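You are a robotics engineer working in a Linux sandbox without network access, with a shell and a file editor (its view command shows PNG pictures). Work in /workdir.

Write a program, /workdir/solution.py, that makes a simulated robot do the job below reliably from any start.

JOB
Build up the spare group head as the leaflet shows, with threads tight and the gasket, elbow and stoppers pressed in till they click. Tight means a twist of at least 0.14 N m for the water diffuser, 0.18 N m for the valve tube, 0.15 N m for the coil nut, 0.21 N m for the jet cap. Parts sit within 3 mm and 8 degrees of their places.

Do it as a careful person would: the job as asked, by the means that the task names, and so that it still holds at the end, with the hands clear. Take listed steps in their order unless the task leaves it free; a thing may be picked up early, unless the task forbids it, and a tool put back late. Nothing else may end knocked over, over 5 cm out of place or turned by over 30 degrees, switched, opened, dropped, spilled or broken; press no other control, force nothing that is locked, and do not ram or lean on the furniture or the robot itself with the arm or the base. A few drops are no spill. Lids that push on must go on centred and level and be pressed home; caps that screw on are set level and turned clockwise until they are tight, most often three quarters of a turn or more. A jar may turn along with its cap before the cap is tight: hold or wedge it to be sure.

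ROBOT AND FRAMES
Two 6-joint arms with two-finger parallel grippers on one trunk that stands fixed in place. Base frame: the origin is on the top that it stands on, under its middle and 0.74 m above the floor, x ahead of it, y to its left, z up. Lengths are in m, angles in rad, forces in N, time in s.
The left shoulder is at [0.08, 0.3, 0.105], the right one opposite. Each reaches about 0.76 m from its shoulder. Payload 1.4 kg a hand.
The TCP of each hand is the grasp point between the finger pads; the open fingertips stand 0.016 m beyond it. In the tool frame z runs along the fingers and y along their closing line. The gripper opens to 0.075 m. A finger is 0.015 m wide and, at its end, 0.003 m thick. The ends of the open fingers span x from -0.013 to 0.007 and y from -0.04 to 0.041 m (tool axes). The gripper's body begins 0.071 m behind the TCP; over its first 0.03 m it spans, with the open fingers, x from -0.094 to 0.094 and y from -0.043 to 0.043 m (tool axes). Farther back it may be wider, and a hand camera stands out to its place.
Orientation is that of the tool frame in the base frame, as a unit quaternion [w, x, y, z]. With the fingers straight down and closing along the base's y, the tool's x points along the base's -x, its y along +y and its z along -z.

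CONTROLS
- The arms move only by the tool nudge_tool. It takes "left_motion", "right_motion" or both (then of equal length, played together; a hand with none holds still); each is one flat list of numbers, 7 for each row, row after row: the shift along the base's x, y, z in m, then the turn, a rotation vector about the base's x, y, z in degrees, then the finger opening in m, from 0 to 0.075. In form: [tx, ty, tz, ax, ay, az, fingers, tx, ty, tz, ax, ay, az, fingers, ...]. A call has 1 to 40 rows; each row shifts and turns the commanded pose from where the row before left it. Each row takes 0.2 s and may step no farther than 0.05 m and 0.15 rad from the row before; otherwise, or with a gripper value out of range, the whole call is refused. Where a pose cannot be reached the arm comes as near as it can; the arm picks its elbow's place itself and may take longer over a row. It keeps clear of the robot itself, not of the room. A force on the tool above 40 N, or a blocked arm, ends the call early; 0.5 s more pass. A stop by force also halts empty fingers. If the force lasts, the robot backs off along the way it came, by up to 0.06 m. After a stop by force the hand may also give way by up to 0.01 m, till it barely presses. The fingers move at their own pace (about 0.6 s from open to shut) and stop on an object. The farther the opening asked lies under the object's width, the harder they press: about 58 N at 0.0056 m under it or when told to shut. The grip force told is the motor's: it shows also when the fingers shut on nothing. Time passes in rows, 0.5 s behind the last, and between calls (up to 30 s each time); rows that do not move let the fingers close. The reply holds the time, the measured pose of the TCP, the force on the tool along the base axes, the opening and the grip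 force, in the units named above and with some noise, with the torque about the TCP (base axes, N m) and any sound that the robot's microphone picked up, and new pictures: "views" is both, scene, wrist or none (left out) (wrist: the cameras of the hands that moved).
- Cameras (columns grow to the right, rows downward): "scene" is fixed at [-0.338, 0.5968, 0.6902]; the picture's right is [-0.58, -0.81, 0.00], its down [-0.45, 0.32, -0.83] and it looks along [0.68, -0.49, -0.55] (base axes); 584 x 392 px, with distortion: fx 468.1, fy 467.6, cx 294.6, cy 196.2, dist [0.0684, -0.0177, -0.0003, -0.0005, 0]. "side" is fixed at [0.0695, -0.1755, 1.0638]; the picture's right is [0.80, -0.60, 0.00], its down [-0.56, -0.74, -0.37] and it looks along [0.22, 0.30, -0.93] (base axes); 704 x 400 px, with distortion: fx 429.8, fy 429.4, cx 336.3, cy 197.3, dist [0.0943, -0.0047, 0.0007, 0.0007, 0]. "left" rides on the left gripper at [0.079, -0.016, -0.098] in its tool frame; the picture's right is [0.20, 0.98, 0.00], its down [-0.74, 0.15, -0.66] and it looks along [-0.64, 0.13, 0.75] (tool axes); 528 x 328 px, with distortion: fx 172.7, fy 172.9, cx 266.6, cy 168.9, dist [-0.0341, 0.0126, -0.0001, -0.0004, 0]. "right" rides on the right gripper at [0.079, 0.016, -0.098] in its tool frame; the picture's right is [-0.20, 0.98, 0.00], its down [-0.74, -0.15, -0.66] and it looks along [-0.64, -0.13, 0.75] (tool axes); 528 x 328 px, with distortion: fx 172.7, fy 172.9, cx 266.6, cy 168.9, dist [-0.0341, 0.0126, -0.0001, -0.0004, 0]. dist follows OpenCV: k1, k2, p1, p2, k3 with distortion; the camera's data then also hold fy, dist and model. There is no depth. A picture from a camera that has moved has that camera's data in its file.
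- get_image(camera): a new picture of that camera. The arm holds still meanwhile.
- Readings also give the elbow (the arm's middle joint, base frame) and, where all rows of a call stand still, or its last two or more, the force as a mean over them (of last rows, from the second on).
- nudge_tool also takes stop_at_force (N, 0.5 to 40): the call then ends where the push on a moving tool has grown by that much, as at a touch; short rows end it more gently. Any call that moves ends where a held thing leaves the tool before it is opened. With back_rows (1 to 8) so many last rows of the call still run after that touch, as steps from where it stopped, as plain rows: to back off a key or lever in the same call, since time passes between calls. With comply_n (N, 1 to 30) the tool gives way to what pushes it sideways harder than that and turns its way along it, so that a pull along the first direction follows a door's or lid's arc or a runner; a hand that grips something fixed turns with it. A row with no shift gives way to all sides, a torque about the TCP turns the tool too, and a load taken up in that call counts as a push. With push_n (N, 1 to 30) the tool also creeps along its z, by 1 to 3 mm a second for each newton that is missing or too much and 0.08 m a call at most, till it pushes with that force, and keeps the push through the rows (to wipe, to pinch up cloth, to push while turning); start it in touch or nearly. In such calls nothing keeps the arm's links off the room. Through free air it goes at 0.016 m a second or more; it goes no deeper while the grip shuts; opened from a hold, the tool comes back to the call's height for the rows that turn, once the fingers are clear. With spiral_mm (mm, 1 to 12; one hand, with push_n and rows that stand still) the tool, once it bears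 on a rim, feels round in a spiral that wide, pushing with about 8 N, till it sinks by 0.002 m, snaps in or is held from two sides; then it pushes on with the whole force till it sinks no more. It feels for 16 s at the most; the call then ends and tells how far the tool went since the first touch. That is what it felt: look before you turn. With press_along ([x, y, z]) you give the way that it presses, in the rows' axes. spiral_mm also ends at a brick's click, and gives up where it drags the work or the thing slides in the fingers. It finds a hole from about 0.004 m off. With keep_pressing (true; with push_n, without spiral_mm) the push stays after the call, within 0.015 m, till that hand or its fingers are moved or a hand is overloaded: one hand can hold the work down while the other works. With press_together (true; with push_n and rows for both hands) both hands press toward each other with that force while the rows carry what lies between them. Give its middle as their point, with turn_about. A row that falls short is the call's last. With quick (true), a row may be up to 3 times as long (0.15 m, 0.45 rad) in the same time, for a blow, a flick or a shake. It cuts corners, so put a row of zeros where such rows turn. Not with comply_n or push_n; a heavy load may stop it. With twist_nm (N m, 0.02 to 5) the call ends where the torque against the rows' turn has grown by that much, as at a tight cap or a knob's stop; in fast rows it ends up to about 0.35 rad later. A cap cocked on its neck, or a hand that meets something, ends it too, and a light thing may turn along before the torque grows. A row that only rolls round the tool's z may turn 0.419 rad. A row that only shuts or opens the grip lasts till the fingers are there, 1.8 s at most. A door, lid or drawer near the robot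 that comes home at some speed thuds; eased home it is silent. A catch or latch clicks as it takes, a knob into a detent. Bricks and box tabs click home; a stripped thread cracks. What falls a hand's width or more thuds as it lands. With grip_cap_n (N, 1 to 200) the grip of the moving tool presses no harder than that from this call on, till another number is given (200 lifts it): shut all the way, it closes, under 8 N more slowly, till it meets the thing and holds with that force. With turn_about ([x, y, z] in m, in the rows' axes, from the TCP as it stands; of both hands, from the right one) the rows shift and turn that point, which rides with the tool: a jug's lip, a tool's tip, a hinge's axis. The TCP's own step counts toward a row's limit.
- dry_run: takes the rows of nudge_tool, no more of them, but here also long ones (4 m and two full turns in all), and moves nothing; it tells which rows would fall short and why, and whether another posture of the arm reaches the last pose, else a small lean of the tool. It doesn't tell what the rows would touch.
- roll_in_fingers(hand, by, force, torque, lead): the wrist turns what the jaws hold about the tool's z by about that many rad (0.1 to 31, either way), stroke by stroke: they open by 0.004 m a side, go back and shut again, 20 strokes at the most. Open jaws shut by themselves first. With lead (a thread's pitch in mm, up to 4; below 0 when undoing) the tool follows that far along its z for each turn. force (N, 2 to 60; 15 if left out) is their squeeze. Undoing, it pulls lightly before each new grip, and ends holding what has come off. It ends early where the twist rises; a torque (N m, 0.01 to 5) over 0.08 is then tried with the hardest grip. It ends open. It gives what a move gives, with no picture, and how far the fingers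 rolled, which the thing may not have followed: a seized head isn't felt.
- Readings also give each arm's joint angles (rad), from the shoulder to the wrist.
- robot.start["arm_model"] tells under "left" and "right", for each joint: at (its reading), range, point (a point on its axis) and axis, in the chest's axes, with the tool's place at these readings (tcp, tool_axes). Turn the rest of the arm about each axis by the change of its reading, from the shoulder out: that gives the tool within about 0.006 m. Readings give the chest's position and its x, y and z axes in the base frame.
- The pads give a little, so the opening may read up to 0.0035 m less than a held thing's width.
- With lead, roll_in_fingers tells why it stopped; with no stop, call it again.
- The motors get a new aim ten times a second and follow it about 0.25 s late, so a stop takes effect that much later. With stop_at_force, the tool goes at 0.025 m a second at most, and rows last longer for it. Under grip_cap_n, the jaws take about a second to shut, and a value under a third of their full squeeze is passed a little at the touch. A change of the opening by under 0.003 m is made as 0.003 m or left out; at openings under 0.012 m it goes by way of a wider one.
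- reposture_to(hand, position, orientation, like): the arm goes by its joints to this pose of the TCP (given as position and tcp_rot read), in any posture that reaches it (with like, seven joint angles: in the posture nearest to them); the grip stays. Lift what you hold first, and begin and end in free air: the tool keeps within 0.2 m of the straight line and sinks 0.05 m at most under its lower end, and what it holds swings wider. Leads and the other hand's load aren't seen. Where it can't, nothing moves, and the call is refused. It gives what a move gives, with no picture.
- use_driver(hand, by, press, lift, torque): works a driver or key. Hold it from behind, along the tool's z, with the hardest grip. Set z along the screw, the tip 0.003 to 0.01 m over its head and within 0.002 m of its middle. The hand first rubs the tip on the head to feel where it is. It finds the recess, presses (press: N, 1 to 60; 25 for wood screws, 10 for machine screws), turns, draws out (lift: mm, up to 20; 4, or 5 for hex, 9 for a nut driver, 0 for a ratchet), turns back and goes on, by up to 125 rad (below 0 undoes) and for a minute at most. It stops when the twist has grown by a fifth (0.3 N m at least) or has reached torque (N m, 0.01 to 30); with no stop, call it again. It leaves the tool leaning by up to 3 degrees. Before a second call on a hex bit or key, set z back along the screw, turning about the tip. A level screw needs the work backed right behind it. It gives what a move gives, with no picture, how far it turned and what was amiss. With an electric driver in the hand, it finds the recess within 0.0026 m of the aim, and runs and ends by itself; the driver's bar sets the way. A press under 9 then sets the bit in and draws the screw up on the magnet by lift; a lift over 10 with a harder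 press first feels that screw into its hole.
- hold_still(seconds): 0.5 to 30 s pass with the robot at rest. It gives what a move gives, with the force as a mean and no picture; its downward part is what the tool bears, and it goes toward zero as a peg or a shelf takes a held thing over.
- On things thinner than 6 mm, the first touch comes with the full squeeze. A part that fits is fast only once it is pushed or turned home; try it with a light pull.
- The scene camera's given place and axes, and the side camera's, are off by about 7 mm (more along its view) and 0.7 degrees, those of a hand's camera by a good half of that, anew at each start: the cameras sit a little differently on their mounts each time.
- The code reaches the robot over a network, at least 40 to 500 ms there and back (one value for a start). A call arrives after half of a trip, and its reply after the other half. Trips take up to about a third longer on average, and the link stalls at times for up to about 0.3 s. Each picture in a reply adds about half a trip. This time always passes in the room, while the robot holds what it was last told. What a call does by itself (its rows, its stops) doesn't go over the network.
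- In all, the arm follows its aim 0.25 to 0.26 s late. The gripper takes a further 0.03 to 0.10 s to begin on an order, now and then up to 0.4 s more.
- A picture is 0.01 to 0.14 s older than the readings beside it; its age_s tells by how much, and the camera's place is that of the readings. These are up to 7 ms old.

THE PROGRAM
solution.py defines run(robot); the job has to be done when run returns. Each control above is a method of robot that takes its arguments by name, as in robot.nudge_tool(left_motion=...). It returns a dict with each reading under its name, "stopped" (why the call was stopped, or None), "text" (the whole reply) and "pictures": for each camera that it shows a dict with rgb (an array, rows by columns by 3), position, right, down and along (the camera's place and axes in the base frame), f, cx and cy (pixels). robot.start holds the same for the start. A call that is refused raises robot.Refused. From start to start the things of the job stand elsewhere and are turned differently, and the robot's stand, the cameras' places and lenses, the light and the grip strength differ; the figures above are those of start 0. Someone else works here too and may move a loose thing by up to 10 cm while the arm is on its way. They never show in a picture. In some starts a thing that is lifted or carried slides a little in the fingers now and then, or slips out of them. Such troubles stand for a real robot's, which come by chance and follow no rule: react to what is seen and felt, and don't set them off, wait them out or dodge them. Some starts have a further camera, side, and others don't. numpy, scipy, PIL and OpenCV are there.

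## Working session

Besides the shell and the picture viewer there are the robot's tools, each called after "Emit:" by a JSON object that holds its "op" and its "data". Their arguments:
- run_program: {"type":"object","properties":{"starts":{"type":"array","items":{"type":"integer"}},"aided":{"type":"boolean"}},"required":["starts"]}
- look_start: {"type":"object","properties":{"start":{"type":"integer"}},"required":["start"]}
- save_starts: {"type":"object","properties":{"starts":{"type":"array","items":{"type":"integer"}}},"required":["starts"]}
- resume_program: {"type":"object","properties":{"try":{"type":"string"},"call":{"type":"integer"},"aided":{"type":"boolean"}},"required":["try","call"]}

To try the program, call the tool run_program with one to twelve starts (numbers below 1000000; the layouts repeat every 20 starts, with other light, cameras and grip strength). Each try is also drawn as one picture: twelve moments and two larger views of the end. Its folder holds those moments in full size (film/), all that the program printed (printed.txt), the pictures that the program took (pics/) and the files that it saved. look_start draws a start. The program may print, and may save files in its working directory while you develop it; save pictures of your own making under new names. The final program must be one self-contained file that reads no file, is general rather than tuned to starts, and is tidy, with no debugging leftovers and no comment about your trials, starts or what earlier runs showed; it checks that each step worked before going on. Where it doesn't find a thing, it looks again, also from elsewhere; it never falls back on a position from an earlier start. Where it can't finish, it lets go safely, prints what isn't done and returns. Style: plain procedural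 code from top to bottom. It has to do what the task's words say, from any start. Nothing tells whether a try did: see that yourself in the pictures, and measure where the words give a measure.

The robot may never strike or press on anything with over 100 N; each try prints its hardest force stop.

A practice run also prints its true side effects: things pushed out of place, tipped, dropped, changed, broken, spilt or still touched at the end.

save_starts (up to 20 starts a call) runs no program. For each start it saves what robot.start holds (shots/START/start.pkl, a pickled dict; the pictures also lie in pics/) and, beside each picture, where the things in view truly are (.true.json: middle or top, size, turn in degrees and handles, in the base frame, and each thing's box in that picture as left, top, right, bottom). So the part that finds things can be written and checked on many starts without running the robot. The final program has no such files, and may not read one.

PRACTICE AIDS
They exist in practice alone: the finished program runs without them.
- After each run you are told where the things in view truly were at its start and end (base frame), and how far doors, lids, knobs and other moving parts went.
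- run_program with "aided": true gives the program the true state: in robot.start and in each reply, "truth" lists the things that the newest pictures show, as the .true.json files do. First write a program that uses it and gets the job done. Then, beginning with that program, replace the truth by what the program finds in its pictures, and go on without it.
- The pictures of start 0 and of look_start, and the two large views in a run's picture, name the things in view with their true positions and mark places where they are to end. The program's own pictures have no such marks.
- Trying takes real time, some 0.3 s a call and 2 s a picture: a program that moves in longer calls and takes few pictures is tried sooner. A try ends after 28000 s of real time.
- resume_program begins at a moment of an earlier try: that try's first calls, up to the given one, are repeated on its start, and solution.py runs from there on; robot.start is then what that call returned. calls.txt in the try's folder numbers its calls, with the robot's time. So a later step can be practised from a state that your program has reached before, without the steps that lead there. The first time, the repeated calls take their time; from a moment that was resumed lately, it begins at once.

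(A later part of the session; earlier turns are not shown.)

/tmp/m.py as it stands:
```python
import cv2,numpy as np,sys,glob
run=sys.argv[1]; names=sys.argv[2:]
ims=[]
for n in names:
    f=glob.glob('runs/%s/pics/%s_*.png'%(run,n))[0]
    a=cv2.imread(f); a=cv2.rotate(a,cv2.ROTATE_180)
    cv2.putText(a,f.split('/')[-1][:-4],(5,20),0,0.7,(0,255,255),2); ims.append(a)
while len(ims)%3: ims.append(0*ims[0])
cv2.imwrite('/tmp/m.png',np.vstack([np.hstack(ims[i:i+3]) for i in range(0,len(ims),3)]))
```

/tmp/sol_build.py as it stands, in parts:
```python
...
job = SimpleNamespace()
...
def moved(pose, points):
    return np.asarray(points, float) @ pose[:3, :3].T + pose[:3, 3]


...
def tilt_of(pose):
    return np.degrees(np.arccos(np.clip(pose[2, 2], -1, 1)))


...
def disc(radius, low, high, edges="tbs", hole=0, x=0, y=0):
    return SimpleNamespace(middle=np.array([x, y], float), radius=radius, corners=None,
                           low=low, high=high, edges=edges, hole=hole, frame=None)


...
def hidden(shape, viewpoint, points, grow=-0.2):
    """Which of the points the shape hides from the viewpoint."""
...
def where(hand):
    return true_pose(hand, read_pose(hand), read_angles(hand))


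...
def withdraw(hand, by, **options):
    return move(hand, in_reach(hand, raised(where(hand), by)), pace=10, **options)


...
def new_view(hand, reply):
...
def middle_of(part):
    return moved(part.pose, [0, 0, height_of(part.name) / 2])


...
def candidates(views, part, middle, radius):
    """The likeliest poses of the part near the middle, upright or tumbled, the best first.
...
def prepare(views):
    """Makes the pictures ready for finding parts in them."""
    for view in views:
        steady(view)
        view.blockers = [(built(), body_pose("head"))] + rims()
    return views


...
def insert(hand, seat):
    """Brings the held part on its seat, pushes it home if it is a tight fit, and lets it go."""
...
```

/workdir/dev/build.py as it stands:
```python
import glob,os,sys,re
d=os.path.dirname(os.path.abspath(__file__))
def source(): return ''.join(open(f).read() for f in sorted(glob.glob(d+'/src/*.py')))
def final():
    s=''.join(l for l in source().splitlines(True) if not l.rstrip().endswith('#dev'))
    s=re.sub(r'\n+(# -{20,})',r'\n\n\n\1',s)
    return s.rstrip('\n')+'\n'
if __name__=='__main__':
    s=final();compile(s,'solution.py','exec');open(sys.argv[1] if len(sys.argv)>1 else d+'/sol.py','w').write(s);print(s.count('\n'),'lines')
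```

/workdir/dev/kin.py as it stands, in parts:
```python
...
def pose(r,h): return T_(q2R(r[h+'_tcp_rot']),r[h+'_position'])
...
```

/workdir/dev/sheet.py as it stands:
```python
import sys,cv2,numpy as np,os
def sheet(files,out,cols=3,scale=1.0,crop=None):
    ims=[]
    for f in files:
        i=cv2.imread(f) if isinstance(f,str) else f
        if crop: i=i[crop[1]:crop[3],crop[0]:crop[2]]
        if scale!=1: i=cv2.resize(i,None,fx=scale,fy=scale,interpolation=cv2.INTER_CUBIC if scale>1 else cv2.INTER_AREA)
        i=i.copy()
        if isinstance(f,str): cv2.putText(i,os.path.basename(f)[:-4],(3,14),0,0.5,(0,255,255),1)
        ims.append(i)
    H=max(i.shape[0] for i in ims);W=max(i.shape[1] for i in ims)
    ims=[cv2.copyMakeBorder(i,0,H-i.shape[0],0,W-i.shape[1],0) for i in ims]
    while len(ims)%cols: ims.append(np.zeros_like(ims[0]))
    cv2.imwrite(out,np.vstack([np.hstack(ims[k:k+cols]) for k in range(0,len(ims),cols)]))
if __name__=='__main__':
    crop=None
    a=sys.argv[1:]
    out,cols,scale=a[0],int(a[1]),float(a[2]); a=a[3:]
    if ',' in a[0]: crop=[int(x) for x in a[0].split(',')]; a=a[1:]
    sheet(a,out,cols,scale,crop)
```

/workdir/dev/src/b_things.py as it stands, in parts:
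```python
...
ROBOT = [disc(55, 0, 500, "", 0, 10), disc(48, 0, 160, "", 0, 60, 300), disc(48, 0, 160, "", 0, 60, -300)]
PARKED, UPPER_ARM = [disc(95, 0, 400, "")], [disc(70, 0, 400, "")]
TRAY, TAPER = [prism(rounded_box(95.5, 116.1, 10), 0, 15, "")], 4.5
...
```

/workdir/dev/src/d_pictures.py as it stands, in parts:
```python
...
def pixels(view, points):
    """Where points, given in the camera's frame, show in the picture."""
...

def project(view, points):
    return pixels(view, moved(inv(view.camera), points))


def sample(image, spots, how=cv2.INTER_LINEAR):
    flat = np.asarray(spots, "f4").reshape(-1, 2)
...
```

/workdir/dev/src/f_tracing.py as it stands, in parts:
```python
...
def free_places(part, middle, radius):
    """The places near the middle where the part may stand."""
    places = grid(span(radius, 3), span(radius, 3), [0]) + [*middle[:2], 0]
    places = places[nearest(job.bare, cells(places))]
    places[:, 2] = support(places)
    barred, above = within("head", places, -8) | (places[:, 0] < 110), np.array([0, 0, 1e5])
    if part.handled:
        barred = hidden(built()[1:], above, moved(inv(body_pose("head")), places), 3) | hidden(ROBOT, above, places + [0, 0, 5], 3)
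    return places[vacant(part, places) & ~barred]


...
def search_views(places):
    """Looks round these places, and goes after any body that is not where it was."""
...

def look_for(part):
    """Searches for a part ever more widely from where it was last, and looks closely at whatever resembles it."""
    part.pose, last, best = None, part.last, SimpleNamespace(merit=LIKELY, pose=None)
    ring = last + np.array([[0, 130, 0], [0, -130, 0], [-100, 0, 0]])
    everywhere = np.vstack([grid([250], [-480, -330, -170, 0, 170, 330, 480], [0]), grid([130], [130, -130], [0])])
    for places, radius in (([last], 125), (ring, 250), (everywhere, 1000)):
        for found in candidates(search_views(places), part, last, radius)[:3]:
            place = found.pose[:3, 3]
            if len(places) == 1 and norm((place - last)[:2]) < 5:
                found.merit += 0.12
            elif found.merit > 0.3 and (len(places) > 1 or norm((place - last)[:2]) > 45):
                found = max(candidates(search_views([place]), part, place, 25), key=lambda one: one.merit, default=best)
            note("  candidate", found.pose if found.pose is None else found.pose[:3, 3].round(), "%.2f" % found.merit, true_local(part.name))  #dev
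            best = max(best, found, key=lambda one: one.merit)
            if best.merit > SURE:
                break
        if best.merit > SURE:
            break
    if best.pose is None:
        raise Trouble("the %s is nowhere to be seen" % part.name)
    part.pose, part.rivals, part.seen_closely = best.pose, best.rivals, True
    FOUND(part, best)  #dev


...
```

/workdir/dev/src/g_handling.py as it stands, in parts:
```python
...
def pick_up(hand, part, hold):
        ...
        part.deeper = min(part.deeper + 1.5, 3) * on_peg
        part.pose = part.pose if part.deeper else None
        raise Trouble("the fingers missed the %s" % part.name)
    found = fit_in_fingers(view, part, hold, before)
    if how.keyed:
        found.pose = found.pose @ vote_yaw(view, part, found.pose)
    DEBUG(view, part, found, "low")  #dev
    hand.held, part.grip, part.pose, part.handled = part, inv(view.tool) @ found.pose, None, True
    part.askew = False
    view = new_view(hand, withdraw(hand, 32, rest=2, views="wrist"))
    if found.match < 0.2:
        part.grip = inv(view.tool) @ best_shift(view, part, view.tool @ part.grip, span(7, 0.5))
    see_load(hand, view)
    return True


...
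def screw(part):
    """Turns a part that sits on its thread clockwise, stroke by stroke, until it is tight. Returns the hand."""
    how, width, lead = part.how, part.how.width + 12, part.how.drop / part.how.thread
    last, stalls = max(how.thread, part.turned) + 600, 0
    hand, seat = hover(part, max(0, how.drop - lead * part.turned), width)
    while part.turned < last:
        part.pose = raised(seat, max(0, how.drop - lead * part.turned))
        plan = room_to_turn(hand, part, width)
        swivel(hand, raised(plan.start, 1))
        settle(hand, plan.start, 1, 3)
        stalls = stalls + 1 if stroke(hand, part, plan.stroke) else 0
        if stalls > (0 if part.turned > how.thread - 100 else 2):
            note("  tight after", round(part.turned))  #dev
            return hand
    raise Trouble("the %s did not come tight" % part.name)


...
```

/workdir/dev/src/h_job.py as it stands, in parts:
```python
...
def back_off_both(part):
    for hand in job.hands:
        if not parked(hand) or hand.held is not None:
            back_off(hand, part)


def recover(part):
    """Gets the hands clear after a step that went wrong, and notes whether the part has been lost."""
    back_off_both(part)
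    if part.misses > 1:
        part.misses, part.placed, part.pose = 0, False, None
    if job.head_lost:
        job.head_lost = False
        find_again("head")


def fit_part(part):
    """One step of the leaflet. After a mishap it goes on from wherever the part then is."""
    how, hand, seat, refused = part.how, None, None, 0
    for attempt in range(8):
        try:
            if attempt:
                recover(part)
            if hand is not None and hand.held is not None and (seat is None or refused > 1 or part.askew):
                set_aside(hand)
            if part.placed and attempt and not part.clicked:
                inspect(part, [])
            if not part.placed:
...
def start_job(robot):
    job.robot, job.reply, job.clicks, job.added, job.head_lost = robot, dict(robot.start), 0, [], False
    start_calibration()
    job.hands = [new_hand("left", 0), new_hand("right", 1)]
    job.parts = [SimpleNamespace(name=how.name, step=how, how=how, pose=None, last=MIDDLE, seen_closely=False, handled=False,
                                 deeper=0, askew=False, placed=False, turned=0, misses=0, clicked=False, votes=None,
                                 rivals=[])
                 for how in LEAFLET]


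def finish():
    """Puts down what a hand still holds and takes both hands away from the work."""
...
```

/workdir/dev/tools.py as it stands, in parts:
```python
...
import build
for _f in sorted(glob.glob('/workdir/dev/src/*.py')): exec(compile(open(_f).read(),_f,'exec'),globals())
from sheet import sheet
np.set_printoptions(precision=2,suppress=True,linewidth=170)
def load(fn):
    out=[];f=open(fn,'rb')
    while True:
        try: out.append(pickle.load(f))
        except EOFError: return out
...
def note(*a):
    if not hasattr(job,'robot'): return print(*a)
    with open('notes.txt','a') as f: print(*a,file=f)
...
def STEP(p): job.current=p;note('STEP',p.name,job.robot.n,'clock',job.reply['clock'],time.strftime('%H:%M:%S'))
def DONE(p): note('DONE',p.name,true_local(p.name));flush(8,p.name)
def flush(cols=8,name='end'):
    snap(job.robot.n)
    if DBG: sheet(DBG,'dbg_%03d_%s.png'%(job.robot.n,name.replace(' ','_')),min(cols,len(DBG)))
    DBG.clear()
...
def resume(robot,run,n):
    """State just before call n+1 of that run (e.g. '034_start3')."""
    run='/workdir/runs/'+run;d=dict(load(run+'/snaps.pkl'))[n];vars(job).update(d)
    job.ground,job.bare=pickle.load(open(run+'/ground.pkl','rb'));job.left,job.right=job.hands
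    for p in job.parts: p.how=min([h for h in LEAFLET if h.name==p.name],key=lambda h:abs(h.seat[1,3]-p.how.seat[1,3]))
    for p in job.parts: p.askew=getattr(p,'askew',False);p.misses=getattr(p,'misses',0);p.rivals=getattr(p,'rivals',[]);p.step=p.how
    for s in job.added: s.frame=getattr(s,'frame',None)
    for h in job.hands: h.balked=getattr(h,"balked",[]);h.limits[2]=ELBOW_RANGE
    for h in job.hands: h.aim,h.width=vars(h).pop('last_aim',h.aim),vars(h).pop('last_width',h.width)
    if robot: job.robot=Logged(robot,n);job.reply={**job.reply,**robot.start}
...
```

Emit:
{"op": "run_program", "data": {"starts": [92], "aided": true}}

```text
start 92: the program ran to its end; ended at 1014 s after 436 calls; force stops 0; side effects: group plunger is still touched; picture: runs/060_start92/film.png
truly, at the start (base frame, m): spare group head middle [0.282, 0.146, 0.028], turned -51.0 degrees; shower cup middle [0.241, 0.482, 0.016], turned -177.0 degrees; valve seal middle [0.243, 0.403, 0.02], turned -91.0 degrees; valve plunger middle [0.301, 0.399, 0.02], turned -91.0 degrees; solenoid coil middle [0.354, 0.367, 0.024], turned -91.0 degrees; coil washer middle [0.246, -0.067, 0.019], turned -90.0 degrees; flow jet middle [0.294, -0.285, 0.011], turned 32.0 degrees; jet strainer middle [0.244, -0.151, 0.017], turned -82.0 degrees; copper ring middle [0.356, -0.13, 0.019], turned -90.0 degrees; water diffuser middle [0.245, 0.346, 0.012], turned -91.0 degrees; blue gasket middle [0.344, 0.475, 0.01], turned -91.0 degrees; valve tube middle [0.3, 0.342, 0.041], turned -91.0 degrees; coil nut middle [0.301, -0.067, 0.011], turned -90.0 degrees; drain elbow middle [0.358, -0.067, 0.017], turned -90.0 degrees; jet cap middle [0.365, -0.206, 0.019], turned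 -123.0 degrees; red stopper middle [0.353, -0.296, 0.01], turned -168.0 degrees
truly, at the end (base frame, m): spare group head middle [0.284, 0.148, 0.028], turned -50.0 degrees; shower cup middle [0.237, 0.202, 0.05], turned 122.0 degrees; valve seal middle [0.289, 0.142, 0.05], turned -162.0 degrees; valve plunger middle [0.3, 0.398, 0.05], turned -89.0 degrees; solenoid coil middle [0.354, 0.367, 0.024], turned -91.0 degrees; coil washer middle [0.246, -0.067, 0.019], turned -90.0 degrees; jet strainer middle [0.325, 0.099, 0.059], turned -61.0 degrees; copper ring middle [0.325, 0.099, 0.049], turned -76.0 degrees; water diffuser middle [0.237, 0.203, 0.05], turned 161.0 degrees; blue gasket middle [0.237, 0.203, 0.046], turned -180.0 degrees; valve tube middle [0.3, 0.342, 0.041], turned -91.0 degrees; coil nut middle [0.301, -0.067, 0.011], turned -90.0 degrees; drain elbow middle [0.358, -0.067, 0.017], turned -90.0 degrees; jet cap middle [0.325, 0.099, 0.063], turned -94.0 degrees; red stopper middle [0.353, -0.296, 0.01], turned -168.0 degrees; red stopper middle [0.269, -0.242, 0.016], turned 45.0 degrees
```

```bash
cd /workdir; cp dev/sol_059.py solution.py; cd runs/060_start92; grep -n "found\b\|TROUBLE" notes.txt | head -30; awk "/STEP valve plunger/{f=1;print;next} /^STEP/{f=0} f" notes.txt | grep -vE "  low [0-9]"; ls *.png
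```

```text
1:  found blue gasket [333. 475.  10.] tilt 0 merit 0.98
2:  found solenoid coil [347. 366.  23.] tilt 0 merit 0.80
3:  found shower cup [229. 484.  17.] tilt 0 merit 0.74
4:  found valve seal [231. 404.  20.] tilt 0 merit 1.01
5:  found coil washer [228. -73.  20.] tilt 0 merit 0.96
6:  found red stopper [ 251. -249.   17.] tilt 0 merit 0.93
7:  found red stopper [ 335. -303.   10.] tilt 0 merit 0.85
8:  found coil nut [284. -73.  11.] tilt 0 merit 0.82
9:  found copper ring [ 339. -137.   20.] tilt 0 merit 0.74
10:  found water diffuser [232. 346.  11.] tilt 0 merit 0.73
11:  found valve tube [288. 341.  40.] tilt 0 merit 0.50
12:  found jet strainer [ 226. -157.   17.] tilt 0 merit 0.81
13:  found drain elbow [334. -73.  17.] tilt 0 merit 0.64
14:  found jet cap [ 347. -213.   20.] tilt 0 merit 0.46
15:  found flow jet [ 277. -293.   11.] tilt 0 merit 0.63
16:  found valve plunger [289. 400.  19.] tilt 0 merit 0.56
229:TROUBLE 330 the jet cap did not come tight <63.9 -0.1 z50-76 y33 t0>
300:TROUBLE 419 the valve plunger is not where it was
319:  found valve plunger [288. 399.  20.] tilt 0 merit 0.58
STEP valve plunger 417 clock 958.1 13:09:31
 plan 417 left cost 0.2 lean 0 direct
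   obs left tray m0.37 n167 [ 0.7 -1.   1.7 -0.1 -0.  -0.1] chi 4
  pick m0.16 n51 err [-13.6  -2.5   0.7] yaw 91 tilt 0.1/0
TROUBLE 419 the valve plunger is not where it was
   obs head m0.48 n422 [-0.9 -1.2 -1.1 -0.3  0.4 -0. ] chi 2
   obs left tray m0.25 n171 [-1.8 -0.1  0.6 -0.   0.4 -0.2] chi 2
    end 28 1.01 0.32
    end 0 1.18 0.53
    end 0 1.17 0.65
    end 28 0.89 0.61
    end 28 0.8 0.37
    end 28 0.89 0.59
    end 28 0.81 0.33
    end 0 1.3 0.7
    end 0 1.16 0.63
    end 28 1.3 0.7
    end 28 1.16 0.63
    end 0 1.29 0.67
    end 0 1.17 0.61
    end 28 1.29 0.67
    end 28 1.17 0.61
  candidate [288. 399.   6.] 0.58 <-181.3 174.4 z6-34 y-41 t0>
  found valve plunger [288. 399.  20.] tilt 0 merit 0.58
 plan 425 left cost 0.2 lean 0 direct
   obs left tray m0.36 n169 [0.3 0.6 0.8 0.2 0.  0. ] chi 2
  pick m0.20 n51 err [-13.1  -3.4   0.7] yaw 91 tilt 0.1/0
  gripped 435 9.5 39.9 [-0.5 -0.3  0.5]
  crept [0.9 0.6 0.9] [np.float64(0.2), np.float64(0.2), np.float64(0.2)]
  low m0.20 n27 err [-14.   -3.    0.7] yaw 89 tilt 0.1/0
  shut [0. 0.]:0.37 m0.37 n27 err [-13.1  -3.1   1.4] yaw 89 tilt 0.6/1
  held [0. 0.]:0.37 m0.37 n27 err [-13.1  -3.1   1.4] yaw 89 tilt 0.6/1
END 436
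dbg_083_water_diffuser.png
dbg_110_shower_cup.png
dbg_145_blue_gasket.png
dbg_175_flow_jet.png
dbg_202_jet_strainer.png
dbg_245_copper_ring.png
dbg_354_jet_cap.png
dbg_417_valve_seal.png
dbg_436_end.png
film.png
```

```bash
cd /workdir/runs/060_start92; awk "/STEP jet cap/{f=1;print;next} /^STEP/{f=0} f" notes.txt | grep -vE "  low [0-9]|^   obs|^    end" | cut -c1-230
```

```text
STEP jet cap 245 clock 518.4 12:54:55
 plan 245 right cost 10.9 lean 20 direct
  pick m0.37 n112 err [-17.6  -8.2  -0.1] yaw 120 tilt 0.2/0
  rivals 1 0.2
  gripped 255 28.3 40.4 [-1.  -0.5 -1.3]
  crept [-0.7 -0.4  0. ] [np.float64(0.46)]
  low m0.46 n78 err [-18.8  -7.4  -0.4] yaw 120 tilt 0.5/0
  held [0. 0.]:0.49 m0.49 n78 err [-17.6  -6.5   0.1] yaw 120 tilt 1.2/0
  held [0. 0.]:0.48 m0.48 n78 err [-16.   -4.2   1.2] yaw 120 tilt 0.4/1
  held [0. 0.]:0.44 m0.44 n78 err [-16.3  -4.2   1. ] yaw 119 tilt 0.9/1
  over 263 <64.5 1.8 z70-97 y-40 t0>
  held up 269 [-0.2 -0.8  0.6] lag 5.7 <63.9 1.0 z54-80 y-39 t0>
  open 271 7.7 <63.9 1.0 z54-80 y-39 t0>
  stroke 280 right 0 210 [-5.1  2.5 12.4] 29.7 [-0.74, 0.37, 0.1] <63.9 -0.1 z54-80 y98 t0> 
  stroke 287 right 208 215 [-2.7  0.  18.8] 29.4 [-0.77, 0.38, 0.01] <63.9 -0.1 z53-79 y-23 t0> 
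  stroke 294 right 419 215 [-2.8  0.  18. ] 33.6 [-0.59, 0.58, 0.04] <63.9 -0.1 z53-79 y-116 t0> 
  stroke 301 right 632 215 [-3.9  1.1 17.2] 29.7 [-0.91, 0.45, 0.07] <63.9 -0.1 z52-78 y157 t0> 
  stroke 309 right 843 220 [-0.2 -1.9 15.6] 29.4 [-0.72, 0.46, 0.06] <64.5 0.7 z52-78 y34 t0> 
  stroke 317 right 1064 220 [-2.8  1.2 19.1] 29.4 [-0.74, 0.47, 0.04] <63.9 -0.1 z52-78 y-26 t0> 
  stroke 323 right 1284 220 [-3.4  1.6 18.7] 32.9 [-0.47, 0.67, 0.06] <63.9 -0.1 z51-77 y173 t0> 
  stroke 329 right 1504 220 [ 1.8 -3.2 17.8] 29.4 [-0.58, 0.37, 0.01] <63.9 -0.1 z50-76 y33 t0> 
TROUBLE 330 the jet cap did not come tight <63.9 -0.1 z50-76 y33 t0>
  hue [0.]
  inspect [0. 0. 0. 0. 0. 0. 0. 0. 0. 0. 0. 0. 0. 0.] <63.9 -0.1 z50-76 y29 t0>
  hue [0.48]
  insp 1 m0.25 n0 err [-16.   -5.3   1.4] yaw -30 tilt 0.0/0
  insp 1 m0.25 n0 err [-16.   -5.3   1.4] yaw -30 tilt 0.0/0
  inspect [0.2  0.21 0.24 0.25 0.25 0.21 0.16 0.12 0.1  0.08 0.07 0.05 0.04 0.03] <63.9 -0.1 z50-76 y29 t0>
  elsewhere 0.42 []
  #346 nudge_tool: stopped in row 28 (right hand): the torque grew by the amount asked; the commanded pose is now the measured one
  stroke 346 right 1724 215 [ 0.2 -1.2 18.1] 28.0 [-0.2, 0.06, -0.03] <63.9 -0.1 z50-76 y-37 t0> 
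  tighten [0.   0.08 0.2  0.29 0.41 0.45 0.57] <63.9 -0.1 z50-76 y-44 t0> 
  tight after 1840
DONE jet cap <63.9 -0.1 z50-76 y-44 t0>
```

View /workdir/runs/060_start92/dbg_436_end.png

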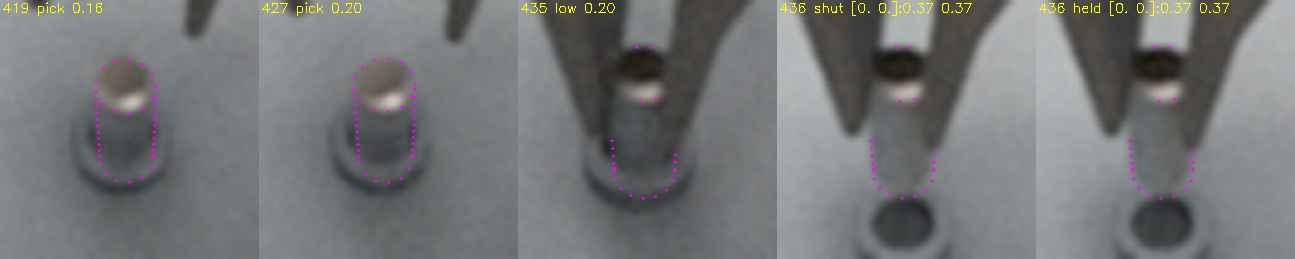

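```bash
cd /workdir; rm -rf dev/src_old11; cp -r dev/src dev/src_old11; cat > /tmp/t70.py <<'E'
import sys; sys.path.insert(0,'/workdir/dev')
from tools import *
import tools
run='060_start92'
log=load('/workdir/runs/'+run+'/log.pkl')
ns=[e[0] for e in log if e[0]>419 and e[0]<=425 and e[3]['pictures']]
print(ns)
resume(None,run,425)
views=[]
for e in log:
    if e[0] in ns:
        job.reply={**job.reply,**e[3]};views+=[new_view(getattr(job,h),e[3]) for h in('left','right') if h in e[3]['pictures']]
prepare(views)
p=job.parts[0];last=middle_of(p);p.pose=None
tools.note=lambda *a:None
for handled in (False,True):
    p.handled=handled
    print(handled)
    for c in candidates(views,p,last,125)[:8]: print('  ',c.pose[:3,3].round(),'tilt %.0f merit %.2f match %.2f'%(tilt_of(c.pose),c.merit,c.match),len(c.rivals))
E
time python /tmp/t70.py; python /tmp/m.py 059_start92 522 525 593 598 599 600 605 607 670 672 677 679
```

```text
[423, 424, 425]
False
   [288. 399.   6.] tilt 0 merit 0.47 match 0.22 0
   [368. 390.  11.] tilt 90 merit 0.45 match 0.15 0
   [369. 409.  11.] tilt 90 merit 0.38 match 0.16 0
   [382. 388.  11.] tilt 90 merit 0.34 match 0.05 0
   [369. 419.  11.] tilt 90 merit 0.34 match 0.19 0
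   [205. 519.  12.] tilt 90 merit 0.28 match 0.22 0
   [382. 495.  11.] tilt 90 merit 0.28 match 0.20 0
   [327. 339.   6.] tilt 0 merit 0.27 match 0.12 0
True
   [288. 399.   6.] tilt 0 merit 0.47 match 0.22 0
   [368. 390.  11.] tilt 90 merit 0.45 match 0.15 0
   [369. 409.  11.] tilt 90 merit 0.38 match 0.16 0
   [382. 388.  11.] tilt 90 merit 0.34 match 0.05 0
   [369. 419.  11.] tilt 90 merit 0.34 match 0.19 0
   [205. 519.  12.] tilt 90 merit 0.28 match 0.22 0
   [382. 495.  11.] tilt 90 merit 0.28 match 0.20 0
   [327. 339.   6.] tilt 0 merit 0.27 match 0.12 0
real	0m18.164s
user	0m18.127s
sys	0m0.136s
```

View /tmp/m.png

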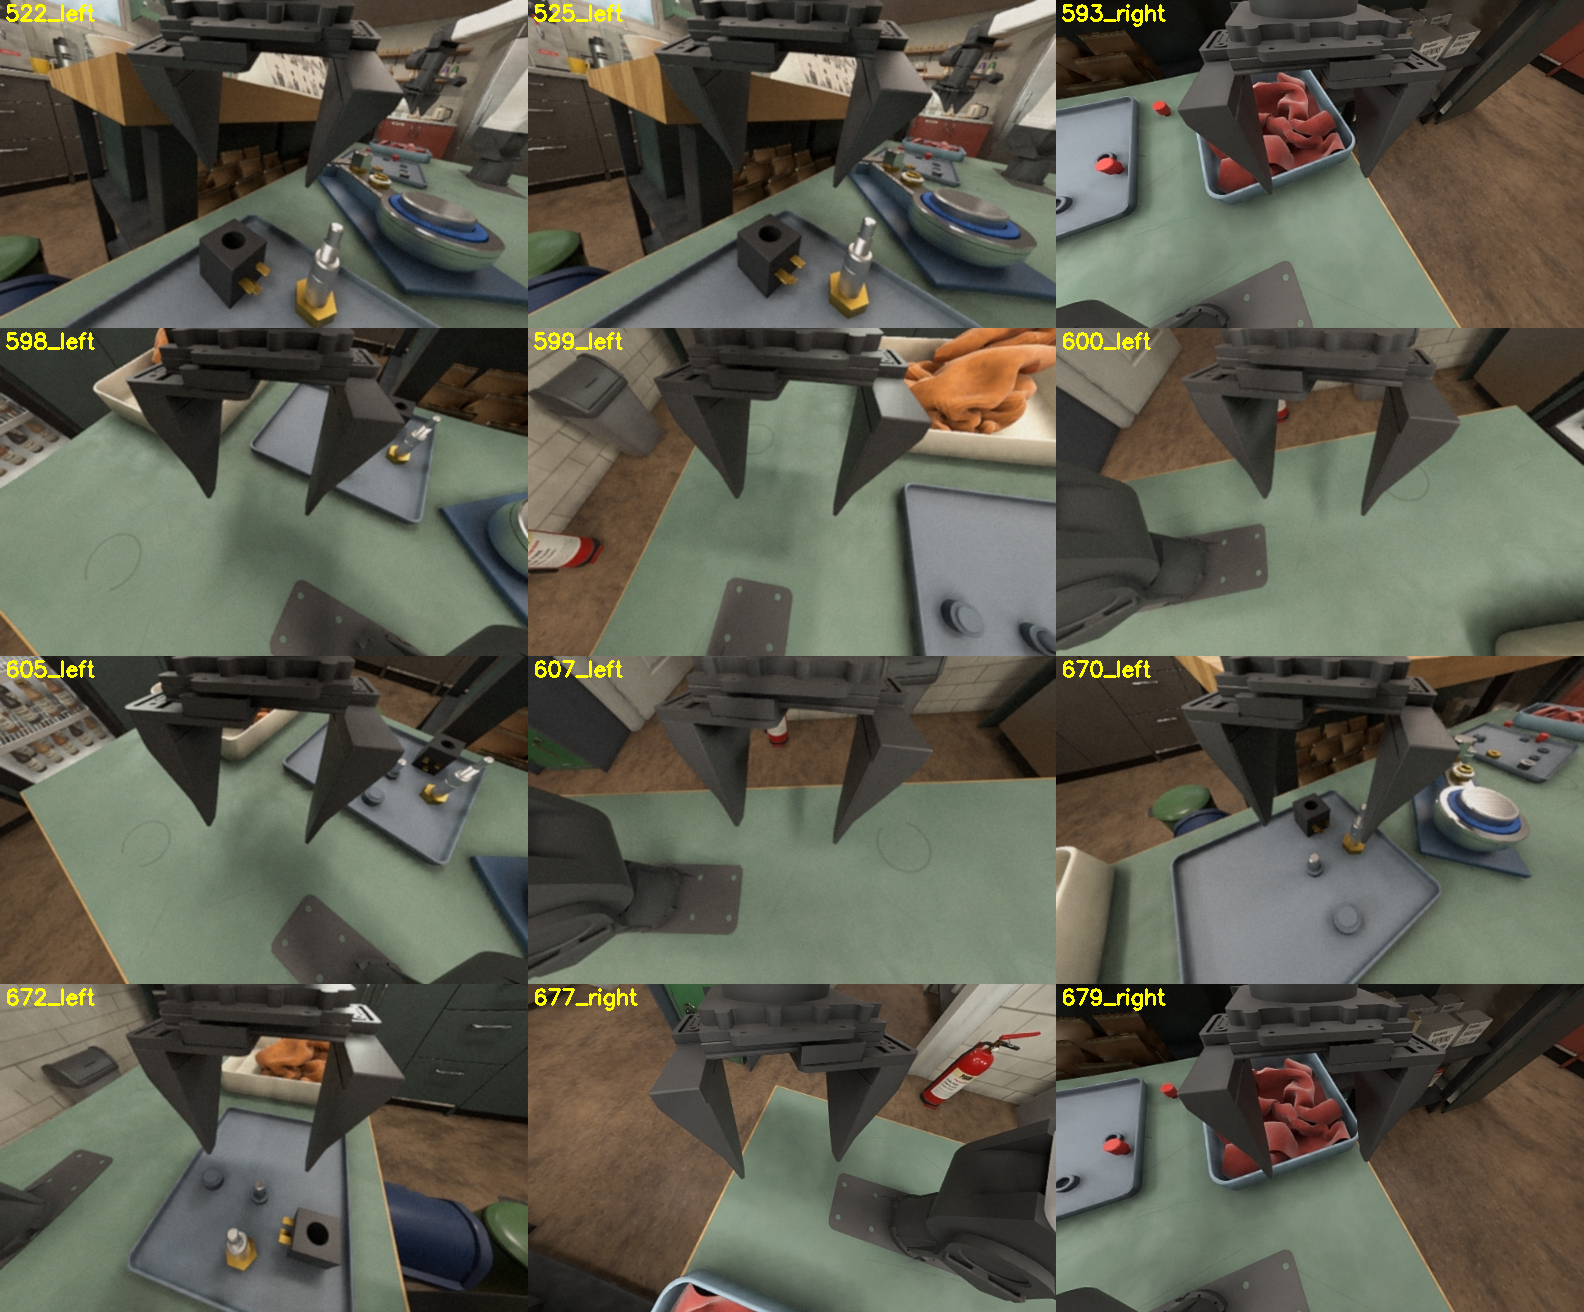

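```bash
cd /workdir; cat > /tmp/e.py <<'E'
import sys; sys.path.insert(0,'/workdir/dev')
def sub(f,old,new):
    f='/workdir/dev/src/'+f; s=open(f).read(); assert s.count(old)==1,(f,old,s.count(old)); open(f,'w').write(s.replace(old,new))
sub('b_things.py','PARKED, UPPER_ARM =','FEET = [disc(58, 0, 20, "", 0, 10), disc(118, 0, 20, "", 0, 60, 300), disc(118, 0, 20, "", 0, 60, -300)]\nPARKED, UPPER_ARM =')
sub('f_tracing.py','hidden(ROBOT, above, places + [0, 0, 5], 3)','hidden(FEET, above, places + [0, 0, 5])')
sub('f_tracing.py','''def look_for(part):
''','''def tries_at(part, place):
    """How often a hand has gone for the part at this place in vain since it was last held."""
    return sum(norm((place - other)[:2]) < 20 for other in part.in_vain)


def look_for(part):
''')
sub('f_tracing.py','''                found.merit += 0.12
            elif found.merit > 0.3 and (len(places) > 1 or norm((place - last)[:2]) > 45):
                found = max(candidates(search_views([place]), part, place, 25), key=lambda one: one.merit, default=best)
''','''                found.merit += 0.25
            elif found.merit > 0.3 and (len(places) > 1 or norm((place - last)[:2]) > 45):
                closer = candidates(search_views([place]), part, place, 25)
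                found = closer[0] if closer else SimpleNamespace(merit=0, pose=None)
            found.merit -= 0.1 * tries_at(part, place)
''')
sub('g_handling.py','''    part.askew = False
''','''    part.askew, part.in_vain = False, []
''')
sub('g_handling.py','max(how.thread, part.turned) + 600','max(how.thread, part.turned) + 1000')
sub('h_job.py','''has been lost."""
    back_off_both(part)
''','''has been lost."""
    if not part.placed and all(hand.held is None for hand in job.hands):
        part.in_vain.append(part.last)
        part.pose = part.pose if tries_at(part, part.last) < 2 else None
    back_off_both(part)
''')
sub('h_job.py','for attempt in range(8):','for attempt in range(10):')
sub('h_job.py','rivals=[])','rivals=[], in_vain=[])')
s=open('/workdir/dev/tools.py').read().replace("p.rivals=getattr(p,'rivals',[]);","p.rivals=getattr(p,'rivals',[]);p.in_vain=getattr(p,'in_vain',[]);");open('/workdir/dev/tools.py','w').write(s)
E
python /tmp/e.py; diff -r dev/src_old11 dev/src | grep -c '^>' ; cat > solution.py <<'E'
import sys; sys.path.insert(0,'/workdir/dev')
import tools
from tools import *
def run(robot):
    resume(robot,'060_start92',434)
    try:
        p=job.parts[0];STEP(p);h=job.hands[0]
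        withdraw(h,32)
        here=where(h)[:3,3]
        p.handled=True;p.last=np.array([250,-100,0.])
        try: look_for(p)
        except Trouble as t: note('WIDE',t)
        note('--- near',job.robot.n)
        p.pose=None;p.last=here
        fit_part(p);DONE(p)
        finish()
    except Exception: note('FAILED',traceback.format_exc()[-1200:])
    finally: flush();note('END',job.robot.n)
E
```

```text
18
```

Emit:
{"op": "resume_program", "data": {"try": "060_start92", "call": 434, "aided": true}}

```text
start 92: the program ran to its end; ended at 1766 s after 149 calls; force stops 0; side effects: none; picture: runs/061_start92/film.png
truly, at the start (base frame, m): spare group head middle [0.282, 0.146, 0.028], turned -51.0 degrees; shower cup middle [0.241, 0.482, 0.016], turned -177.0 degrees; valve seal middle [0.243, 0.403, 0.02], turned -91.0 degrees; valve plunger middle [0.301, 0.399, 0.02], turned -91.0 degrees; solenoid coil middle [0.354, 0.367, 0.024], turned -91.0 degrees; coil washer middle [0.246, -0.067, 0.019], turned -90.0 degrees; flow jet middle [0.294, -0.285, 0.011], turned 32.0 degrees; jet strainer middle [0.244, -0.151, 0.017], turned -82.0 degrees; copper ring middle [0.356, -0.13, 0.019], turned -90.0 degrees; water diffuser middle [0.245, 0.346, 0.012], turned -91.0 degrees; blue gasket middle [0.344, 0.475, 0.01], turned -91.0 degrees; valve tube middle [0.3, 0.342, 0.041], turned -91.0 degrees; coil nut middle [0.301, -0.067, 0.011], turned -90.0 degrees; drain elbow middle [0.358, -0.067, 0.017], turned -90.0 degrees; jet cap middle [0.365, -0.206, 0.019], turned -123.0 degrees; red stopper middle [0.353, -0.296, 0.01], turned -168.0 degrees
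truly, at the end (base frame, m): spare group head middle [0.284, 0.148, 0.028], turned -50.0 degrees; shower cup middle [0.237, 0.202, 0.05], turned 122.0 degrees; valve seal middle [0.289, 0.142, 0.05], turned -162.0 degrees; valve plunger middle [0.289, 0.141, 0.062], turned -178.0 degrees; solenoid coil middle [0.354, 0.367, 0.024], turned -91.0 degrees; coil washer middle [0.246, -0.067, 0.019], turned -90.0 degrees; jet strainer middle [0.325, 0.099, 0.059], turned -61.0 degrees; copper ring middle [0.325, 0.099, 0.049], turned -76.0 degrees; water diffuser middle [0.237, 0.203, 0.05], turned 161.0 degrees; blue gasket middle [0.237, 0.203, 0.046], turned -180.0 degrees; valve tube middle [0.3, 0.342, 0.041], turned -91.0 degrees; coil nut middle [0.301, -0.067, 0.011], turned -90.0 degrees; drain elbow middle [0.358, -0.067, 0.017], turned -90.0 degrees; jet cap middle [0.325, 0.099, 0.063], turned -94.0 degrees; red stopper middle [0.353, -0.296, 0.01], turned -168.0 degrees; red stopper middle [0.269, -0.242, 0.016], turned 45.0 degrees
```

```bash
cd /workdir; cp dev/sol_059.py solution.py; grep -vE "  low [0-9]|^   obs|^    end" runs/061_start92/notes.txt | cut -c1-200
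```

```text
STEP valve plunger 434 clock 1009.2 13:45:24
  candidate [368. -67.  11.] 0.34 <-181.3 174.4 z6-34 y-41 t0>
  candidate [328. -87.   6.] 0.30 <-181.3 174.4 z6-34 y-41 t0>
  candidate [ 229. -136.    6.] 0.24 <-181.3 174.4 z6-34 y-41 t0>
  candidate [315. -49.  11.] 0.21 <-181.3 174.4 z6-34 y-41 t0>
  candidate [223. -89.   6.] 0.20 <-181.3 174.4 z6-34 y-41 t0>
  candidate [329. -61.   6.] 0.20 <-181.3 174.4 z6-34 y-41 t0>
  candidate [287. 398.   6.] 0.47 <-181.3 174.4 z6-34 y-41 t0>
  candidate [269.  70.  14.] 0.48 <-181.3 174.4 z6-34 y-41 t0>
  candidate [303. 331.   6.] 0.29 <-181.3 174.4 z6-34 y-41 t0>
  found valve plunger [260.  80.  14.] tilt 90 merit 0.48
--- near 492
  candidate [290. 399.   6.] 0.46 <-181.3 174.4 z6-34 y-41 t0>
  candidate [371. 378.  11.] 0.35 <-181.3 174.4 z6-34 y-41 t0>
  candidate [370. 516.  11.] 0.25 <-181.3 174.4 z6-34 y-41 t0>
  candidate [288. 399.   6.] 0.50 <-181.3 174.4 z6-34 y-41 t0>
  candidate [369. 354.   6.] 0.34 <-181.3 174.4 z6-34 y-41 t0>
  candidate [338. 346.   6.] 0.33 <-181.3 174.4 z6-34 y-41 t0>
  candidate [289. 399.   6.] 0.49 <-181.3 174.4 z6-34 y-41 t0>
  candidate [372. 382.  11.] 0.36 <-181.3 174.4 z6-34 y-41 t0>
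  candidate [333. 387.   6.] 0.30 <-181.3 174.4 z6-34 y-41 t0>
  found valve plunger [288. 399.  20.] tilt 0 merit 0.50
 plan 557 left cost 0.2 lean 0 direct
  pick m0.17 n51 err [-13.   -3.7   1.2] yaw 91 tilt 0.1/0
  gripped 567 9.5 39.6 [-0.2 -0.2  0.2]
  crept [-0.5 -0.2  0.4] [np.float64(0.24)]
  low m0.24 n28 err [-13.3  -4.1   1.1] yaw 88 tilt 0.2/0
  held [0. 0.]:0.39 m0.39 n28 err [-12.9  -3.5   1.7] yaw 88 tilt 0.3/0
  held [3. 0.]:0.20 m0.17 n28 err [-16.7  -4.9  -0.5] yaw 88 tilt 0.2/1
  held [0.5 0. ]:0.19 m0.17 n28 err [-16.3  -4.8   0.1] yaw 88 tilt 0.4/1
  over 575 <7.9 -1.4 z58-86 y-128 t1>
  held up 579 [ 0.3 -0.4  0.2] lag 5.0 <8.6 -0.7 z48-76 y-128 t1>
  open 581 8.0 <8.6 -0.7 z48-76 y-128 t0>
  hue [0.78]
  insp 2 m0.26 n0 err [-15.6  -3.3   2. ] yaw 88 tilt 0.0/0
  inspect [0.15 0.18 0.2  0.25 0.26 0.23 0.2  0.17 0.16 0.15 0.13 0.14 0.11] <8.6 -0.7 z48-76 y-128 t0>
DONE valve plunger <8.6 -0.7 z48-76 y-128 t0>
END 583
```

```bash
cd /workdir; rm -rf dev/src; cp -r dev/src_old11 dev/src; cat > /tmp/e.py <<'E'
def sub(f,old,new):
    f='/workdir/dev/src/'+f; s=open(f).read(); assert s.count(old)==1,(f,old,s.count(old)); open(f,'w').write(s.replace(old,new))
sub('b_things.py','PARKED, UPPER_ARM =','FEET = [disc(58, 0, 20, "", 0, 10), disc(118, 0, 20, "", 0, 60, 300), disc(118, 0, 20, "", 0, 60, -300)]\nPARKED, UPPER_ARM =')
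sub('f_tracing.py','hidden(ROBOT, above, places + [0, 0, 5], 3)','hidden(FEET, above, places + [0, 0, 5])')
sub('f_tracing.py','''whatever resembles it."""
''','''whatever resembles it.
    That place counts for more, and those to which earlier searches have led in vain count for less."""
''')
sub('f_tracing.py','''            if len(places) == 1 and norm((place - last)[:2]) < 5:
                found.merit += 0.12
            elif found.merit > 0.3 and (len(places) > 1 or norm((place - last)[:2]) > 45):
                found = max(candidates(search_views([place]), part, place, 25), key=lambda one: one.merit, default=best)
''','''            away, in_vain = norm((place - last)[:2]), sum(norm((place - lead)[:2]) < 20 for lead in part.leads)
            if len(places) == 1 and away < 12 and not in_vain:
                found.merit += 0.2
            elif found.merit > 0.3 and (len(places) > 1 or away > 45):
                closer = candidates(search_views([place]), part, place, 25)
                found = closer[0] if closer else SimpleNamespace(merit=0, pose=None)
            found.merit -= 0.1 * in_vain
''')
sub('f_tracing.py','''best.pose, best.rivals, True
''','''best.pose, best.rivals, True
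    part.leads.append(best.pose[:3, 3])
''')
sub('g_handling.py','''    part.askew = False
''','''    part.askew, part.leads = False, []
''')
sub('g_handling.py','max(how.thread, part.turned) + 600','max(how.thread, part.turned) + 1000')
sub('h_job.py','if part.misses > 1:','if part.misses > 1 or part.leads:')
sub('h_job.py','for attempt in range(8):','for attempt in range(10):')
sub('h_job.py','rivals=[])','rivals=[], leads=[])')
s=open('/workdir/dev/tools.py').read().replace("p.in_vain=getattr(p,'in_vain',[]);","p.leads=getattr(p,'leads',[]);");open('/workdir/dev/tools.py','w').write(s)
E
python /tmp/e.py; diff -r dev/src_old11 dev/src; cat > /tmp/t71.py <<'E'
import sys; sys.path.insert(0,'/workdir/dev')
from tools import *
import tools
for run,n in (('061_start92',435),('060_start92',436),('060_start92',435)):
    resume(None,run,n);print(run,n,where(job.hands[0])[:3,3])
# offline replay of the first stage of the search on the logged pictures
run='061_start92'
log=load('/workdir/runs/'+run+'/log.pkl')
resume(None,run,435);here=where(job.hands[0])[:3,3]
es=[e for e in log if e[0]>492 and e[3]['pictures']][:3]
resume(None,run,es[-1][0]);views=[]
for e in es:
    job.reply={**job.reply,**e[3]};views+=[new_view(getattr(job,h),e[3]) for h in('left','right') if h in e[3]['pictures']]
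prepare(views)
tools.search_views=lambda places:views
tools.true_local=lambda *a:''
tools.note=lambda *a:print(*a) if 'candidate' in a[0] else None
p=job.parts[0];p.last=here;p.handled=True
for k in range(2):
    look_for(p);print('->',p.pose[:3,3],p.leads)
E
time python /tmp/t71.py
```

```text
diff -r dev/src_old11/b_things.py dev/src/b_things.py
21a22
> FEET = [disc(58, 0, 20, "", 0, 10), disc(118, 0, 20, "", 0, 60, 300), disc(118, 0, 20, "", 0, 60, -300)]
diff -r dev/src_old11/f_tracing.py dev/src/f_tracing.py
146c146
<         barred = hidden(built()[1:], above, moved(inv(body_pose("head")), places), 3) | hidden(ROBOT, above, places + [0, 0, 5], 3)
---
>         barred = hidden(built()[1:], above, moved(inv(body_pose("head")), places), 3) | hidden(FEET, above, places + [0, 0, 5])
283c283,284
<     """Searches for a part ever more widely from where it was last, and looks closely at whatever resembles it."""
---
>     """Searches for a part ever more widely from where it was last, and looks closely at whatever resembles it.
>     That place counts for more, and those to which earlier searches have led in vain count for less."""
290,293c291,297
<             if len(places) == 1 and norm((place - last)[:2]) < 5:
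<                 found.merit += 0.12
<             elif found.merit > 0.3 and (len(places) > 1 or norm((place - last)[:2]) > 45):
<                 found = max(candidates(search_views([place]), part, place, 25), key=lambda one: one.merit, default=best)
---
>             away, in_vain = norm((place - last)[:2]), sum(norm((place - lead)[:2]) < 20 for lead in part.leads)
>             if len(places) == 1 and away < 12 and not in_vain:
>                 found.merit += 0.2
>             elif found.merit > 0.3 and (len(places) > 1 or away > 45):
>                 closer = candidates(search_views([place]), part, place, 25)
>                 found = closer[0] if closer else SimpleNamespace(merit=0, pose=None)
>             found.merit -= 0.1 * in_vain
302a307
>     part.leads.append(best.pose[:3, 3])
diff -r dev/src_old11/g_handling.py dev/src/g_handling.py
282c282
<     part.askew = False
---
>     part.askew, part.leads = False, []
594c594
<     last, stalls = max(how.thread, part.turned) + 600, 0
---
>     last, stalls = max(how.thread, part.turned) + 1000, 0
diff -r dev/src_old11/h_job.py dev/src/h_job.py
61c61
<     if part.misses > 1:
---
>     if part.misses > 1 or part.leads:
71c71
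<     for attempt in range(8):
---
>     for attempt in range(10):
108c108
<                                  rivals=[])
---
>                                  rivals=[], leads=[])
061_start92 435 [284.81 392.83  68.34]
060_start92 436 [286.55 394.25  69.89]
060_start92 435 [287.44 395.29  39.15]
  candidate [290. 399.   6.] 0.66 
-> [289.9  398.82   5.73] [array([289.9 , 398.82,   5.73])]
  candidate [290. 399.   6.] 0.36 
  candidate [366. 389.  11.] 0.36 
  candidate [368. 393.  11.] 0.39 
  candidate [289. 400.   6.] 0.36 
  candidate [366. 389.  11.] 0.36 
  candidate [320. 348.   6.] 0.25 
  candidate [289. 400.   6.] 0.36 
  candidate [366. 389.  11.] 0.36 
  candidate [320. 348.   6.] 0.25 
-> [368.   392.68  11.23] [array([289.9 , 398.82,   5.73]), array([368.  , 392.68,  11.23])]
real	1m1.480s
user	1m0.251s
sys	0m0.279s
```

```bash
cd /workdir; sed -i 's|            found.merit -= 0.1 \* in_vain|            found.merit = LIKELY + (found.merit - LIKELY) / (1 + in_vain)|' dev/src/f_tracing.py; sed -n 281,309p dev/src/f_tracing.py; python /tmp/t71.py | tail -13; python dev/build.py solution.py; cp solution.py dev/sol_062.py; diff dev/sol_059.py solution.py | grep -c '^>'; grep -n "note(\|DEBUG\|STEP(\|DONE(\|true_local\|open(\|truth" solution.py; python - <<'E'
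import ast,re
src=open('/workdir/solution.py').read();t=ast.parse(src)
names=[n.name for n in t.body if isinstance(n,ast.FunctionDef)]+[x.id for n in t.body if isinstance(n,ast.Assign) for tg in n.targets for x in ast.walk(tg) if isinstance(x,ast.Name)]
print('unused',[n for n in names if len(re.findall(r'\b'+n+r'\b',src))<2])
import builtins,symtable
glob=set(names)|{'functools','itertools','SimpleNamespace','cv2','np','inv','norm','linear_sum_assignment','dijkstra','Rotation','Trouble'}|set(dir(builtins))
def walk(s):
    for y in s.get_symbols():
        if y.is_global() and y.is_referenced() and y.get_name() not in glob: print('undefined',s.get_name(),y.get_name())
    for c in s.get_children(): walk(c)
walk(symtable.symtable(src,'s','exec'))
E
```

```text
def look_for(part):
    """Searches for a part ever more widely from where it was last, and looks closely at whatever resembles it.
    That place counts for more, and those to which earlier searches have led in vain count for less."""
    part.pose, last, best = None, part.last, SimpleNamespace(merit=LIKELY, pose=None)
    ring = last + np.array([[0, 130, 0], [0, -130, 0], [-100, 0, 0]])
    everywhere = np.vstack([grid([250], [-480, -330, -170, 0, 170, 330, 480], [0]), grid([130], [130, -130], [0])])
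    for places, radius in (([last], 125), (ring, 250), (everywhere, 1000)):
        for found in candidates(search_views(places), part, last, radius)[:3]:
            place = found.pose[:3, 3]
            away, in_vain = norm((place - last)[:2]), sum(norm((place - lead)[:2]) < 20 for lead in part.leads)
            if len(places) == 1 and away < 12 and not in_vain:
                found.merit += 0.2
            elif found.merit > 0.3 and (len(places) > 1 or away > 45):
                closer = candidates(search_views([place]), part, place, 25)
                found = closer[0] if closer else SimpleNamespace(merit=0, pose=None)
            found.merit = LIKELY + (found.merit - LIKELY) / (1 + in_vain)
            note("  candidate", found.pose if found.pose is None else found.pose[:3, 3].round(), "%.2f" % found.merit, true_local(part.name))  #dev
            best = max(best, found, key=lambda one: one.merit)
            if best.merit > SURE:
                break
        if best.merit > SURE:
            break
    if best.pose is None:
        raise Trouble("the %s is nowhere to be seen" % part.name)
    part.pose, part.rivals, part.seen_closely = best.pose, best.rivals, True
    part.leads.append(best.pose[:3, 3])
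    FOUND(part, best)  #dev

060_start92 435 [287.44 395.29  39.15]
  candidate [290. 399.   6.] 0.66 
-> [289.9  398.82   5.73] [array([289.9 , 398.82,   5.73])]
  candidate [290. 399.   6.] 0.41 
  candidate [366. 389.  11.] 0.36 
  candidate [368. 393.  11.] 0.39 
  candidate [289. 400.   6.] 0.41 
  candidate [366. 389.  11.] 0.36 
  candidate [320. 348.   6.] 0.25 
  candidate [289. 400.   6.] 0.41 
  candidate [366. 389.  11.] 0.36 
  candidate [320. 348.   6.] 0.25 
-> [289.07 399.54   5.87] [array([289.9 , 398.82,   5.73]), array([289.07, 399.54,   5.87])]
2292 lines
17
unused ['project', 'run']
undefined top y
undefined top x
undefined top z
```

```bash
cd /workdir; python - <<'E'
f='dev/src/d_pictures.py';s=open(f).read()
old='''def project(view, points):
    return pixels(view, moved(inv(view.camera), points))


'''
assert s.count(old)==1;open(f,'w').write(s.replace(old,''))
t=open('dev/tools.py').read().replace('def load(fn):','def project(view,points): return pixels(view,moved(inv(view.camera),points))\ndef load(fn):',1);open('dev/tools.py','w').write(t)
E
python dev/build.py solution.py; cp solution.py dev/sol_062.py; grep -c "project(" solution.py; python -c "import sys; sys.path.insert(0,'/workdir'); import solution; print('ok', len(solution.LEAFLET))"; rm -rf __pycache__
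```

```text
2288 lines
0
ok 16
```

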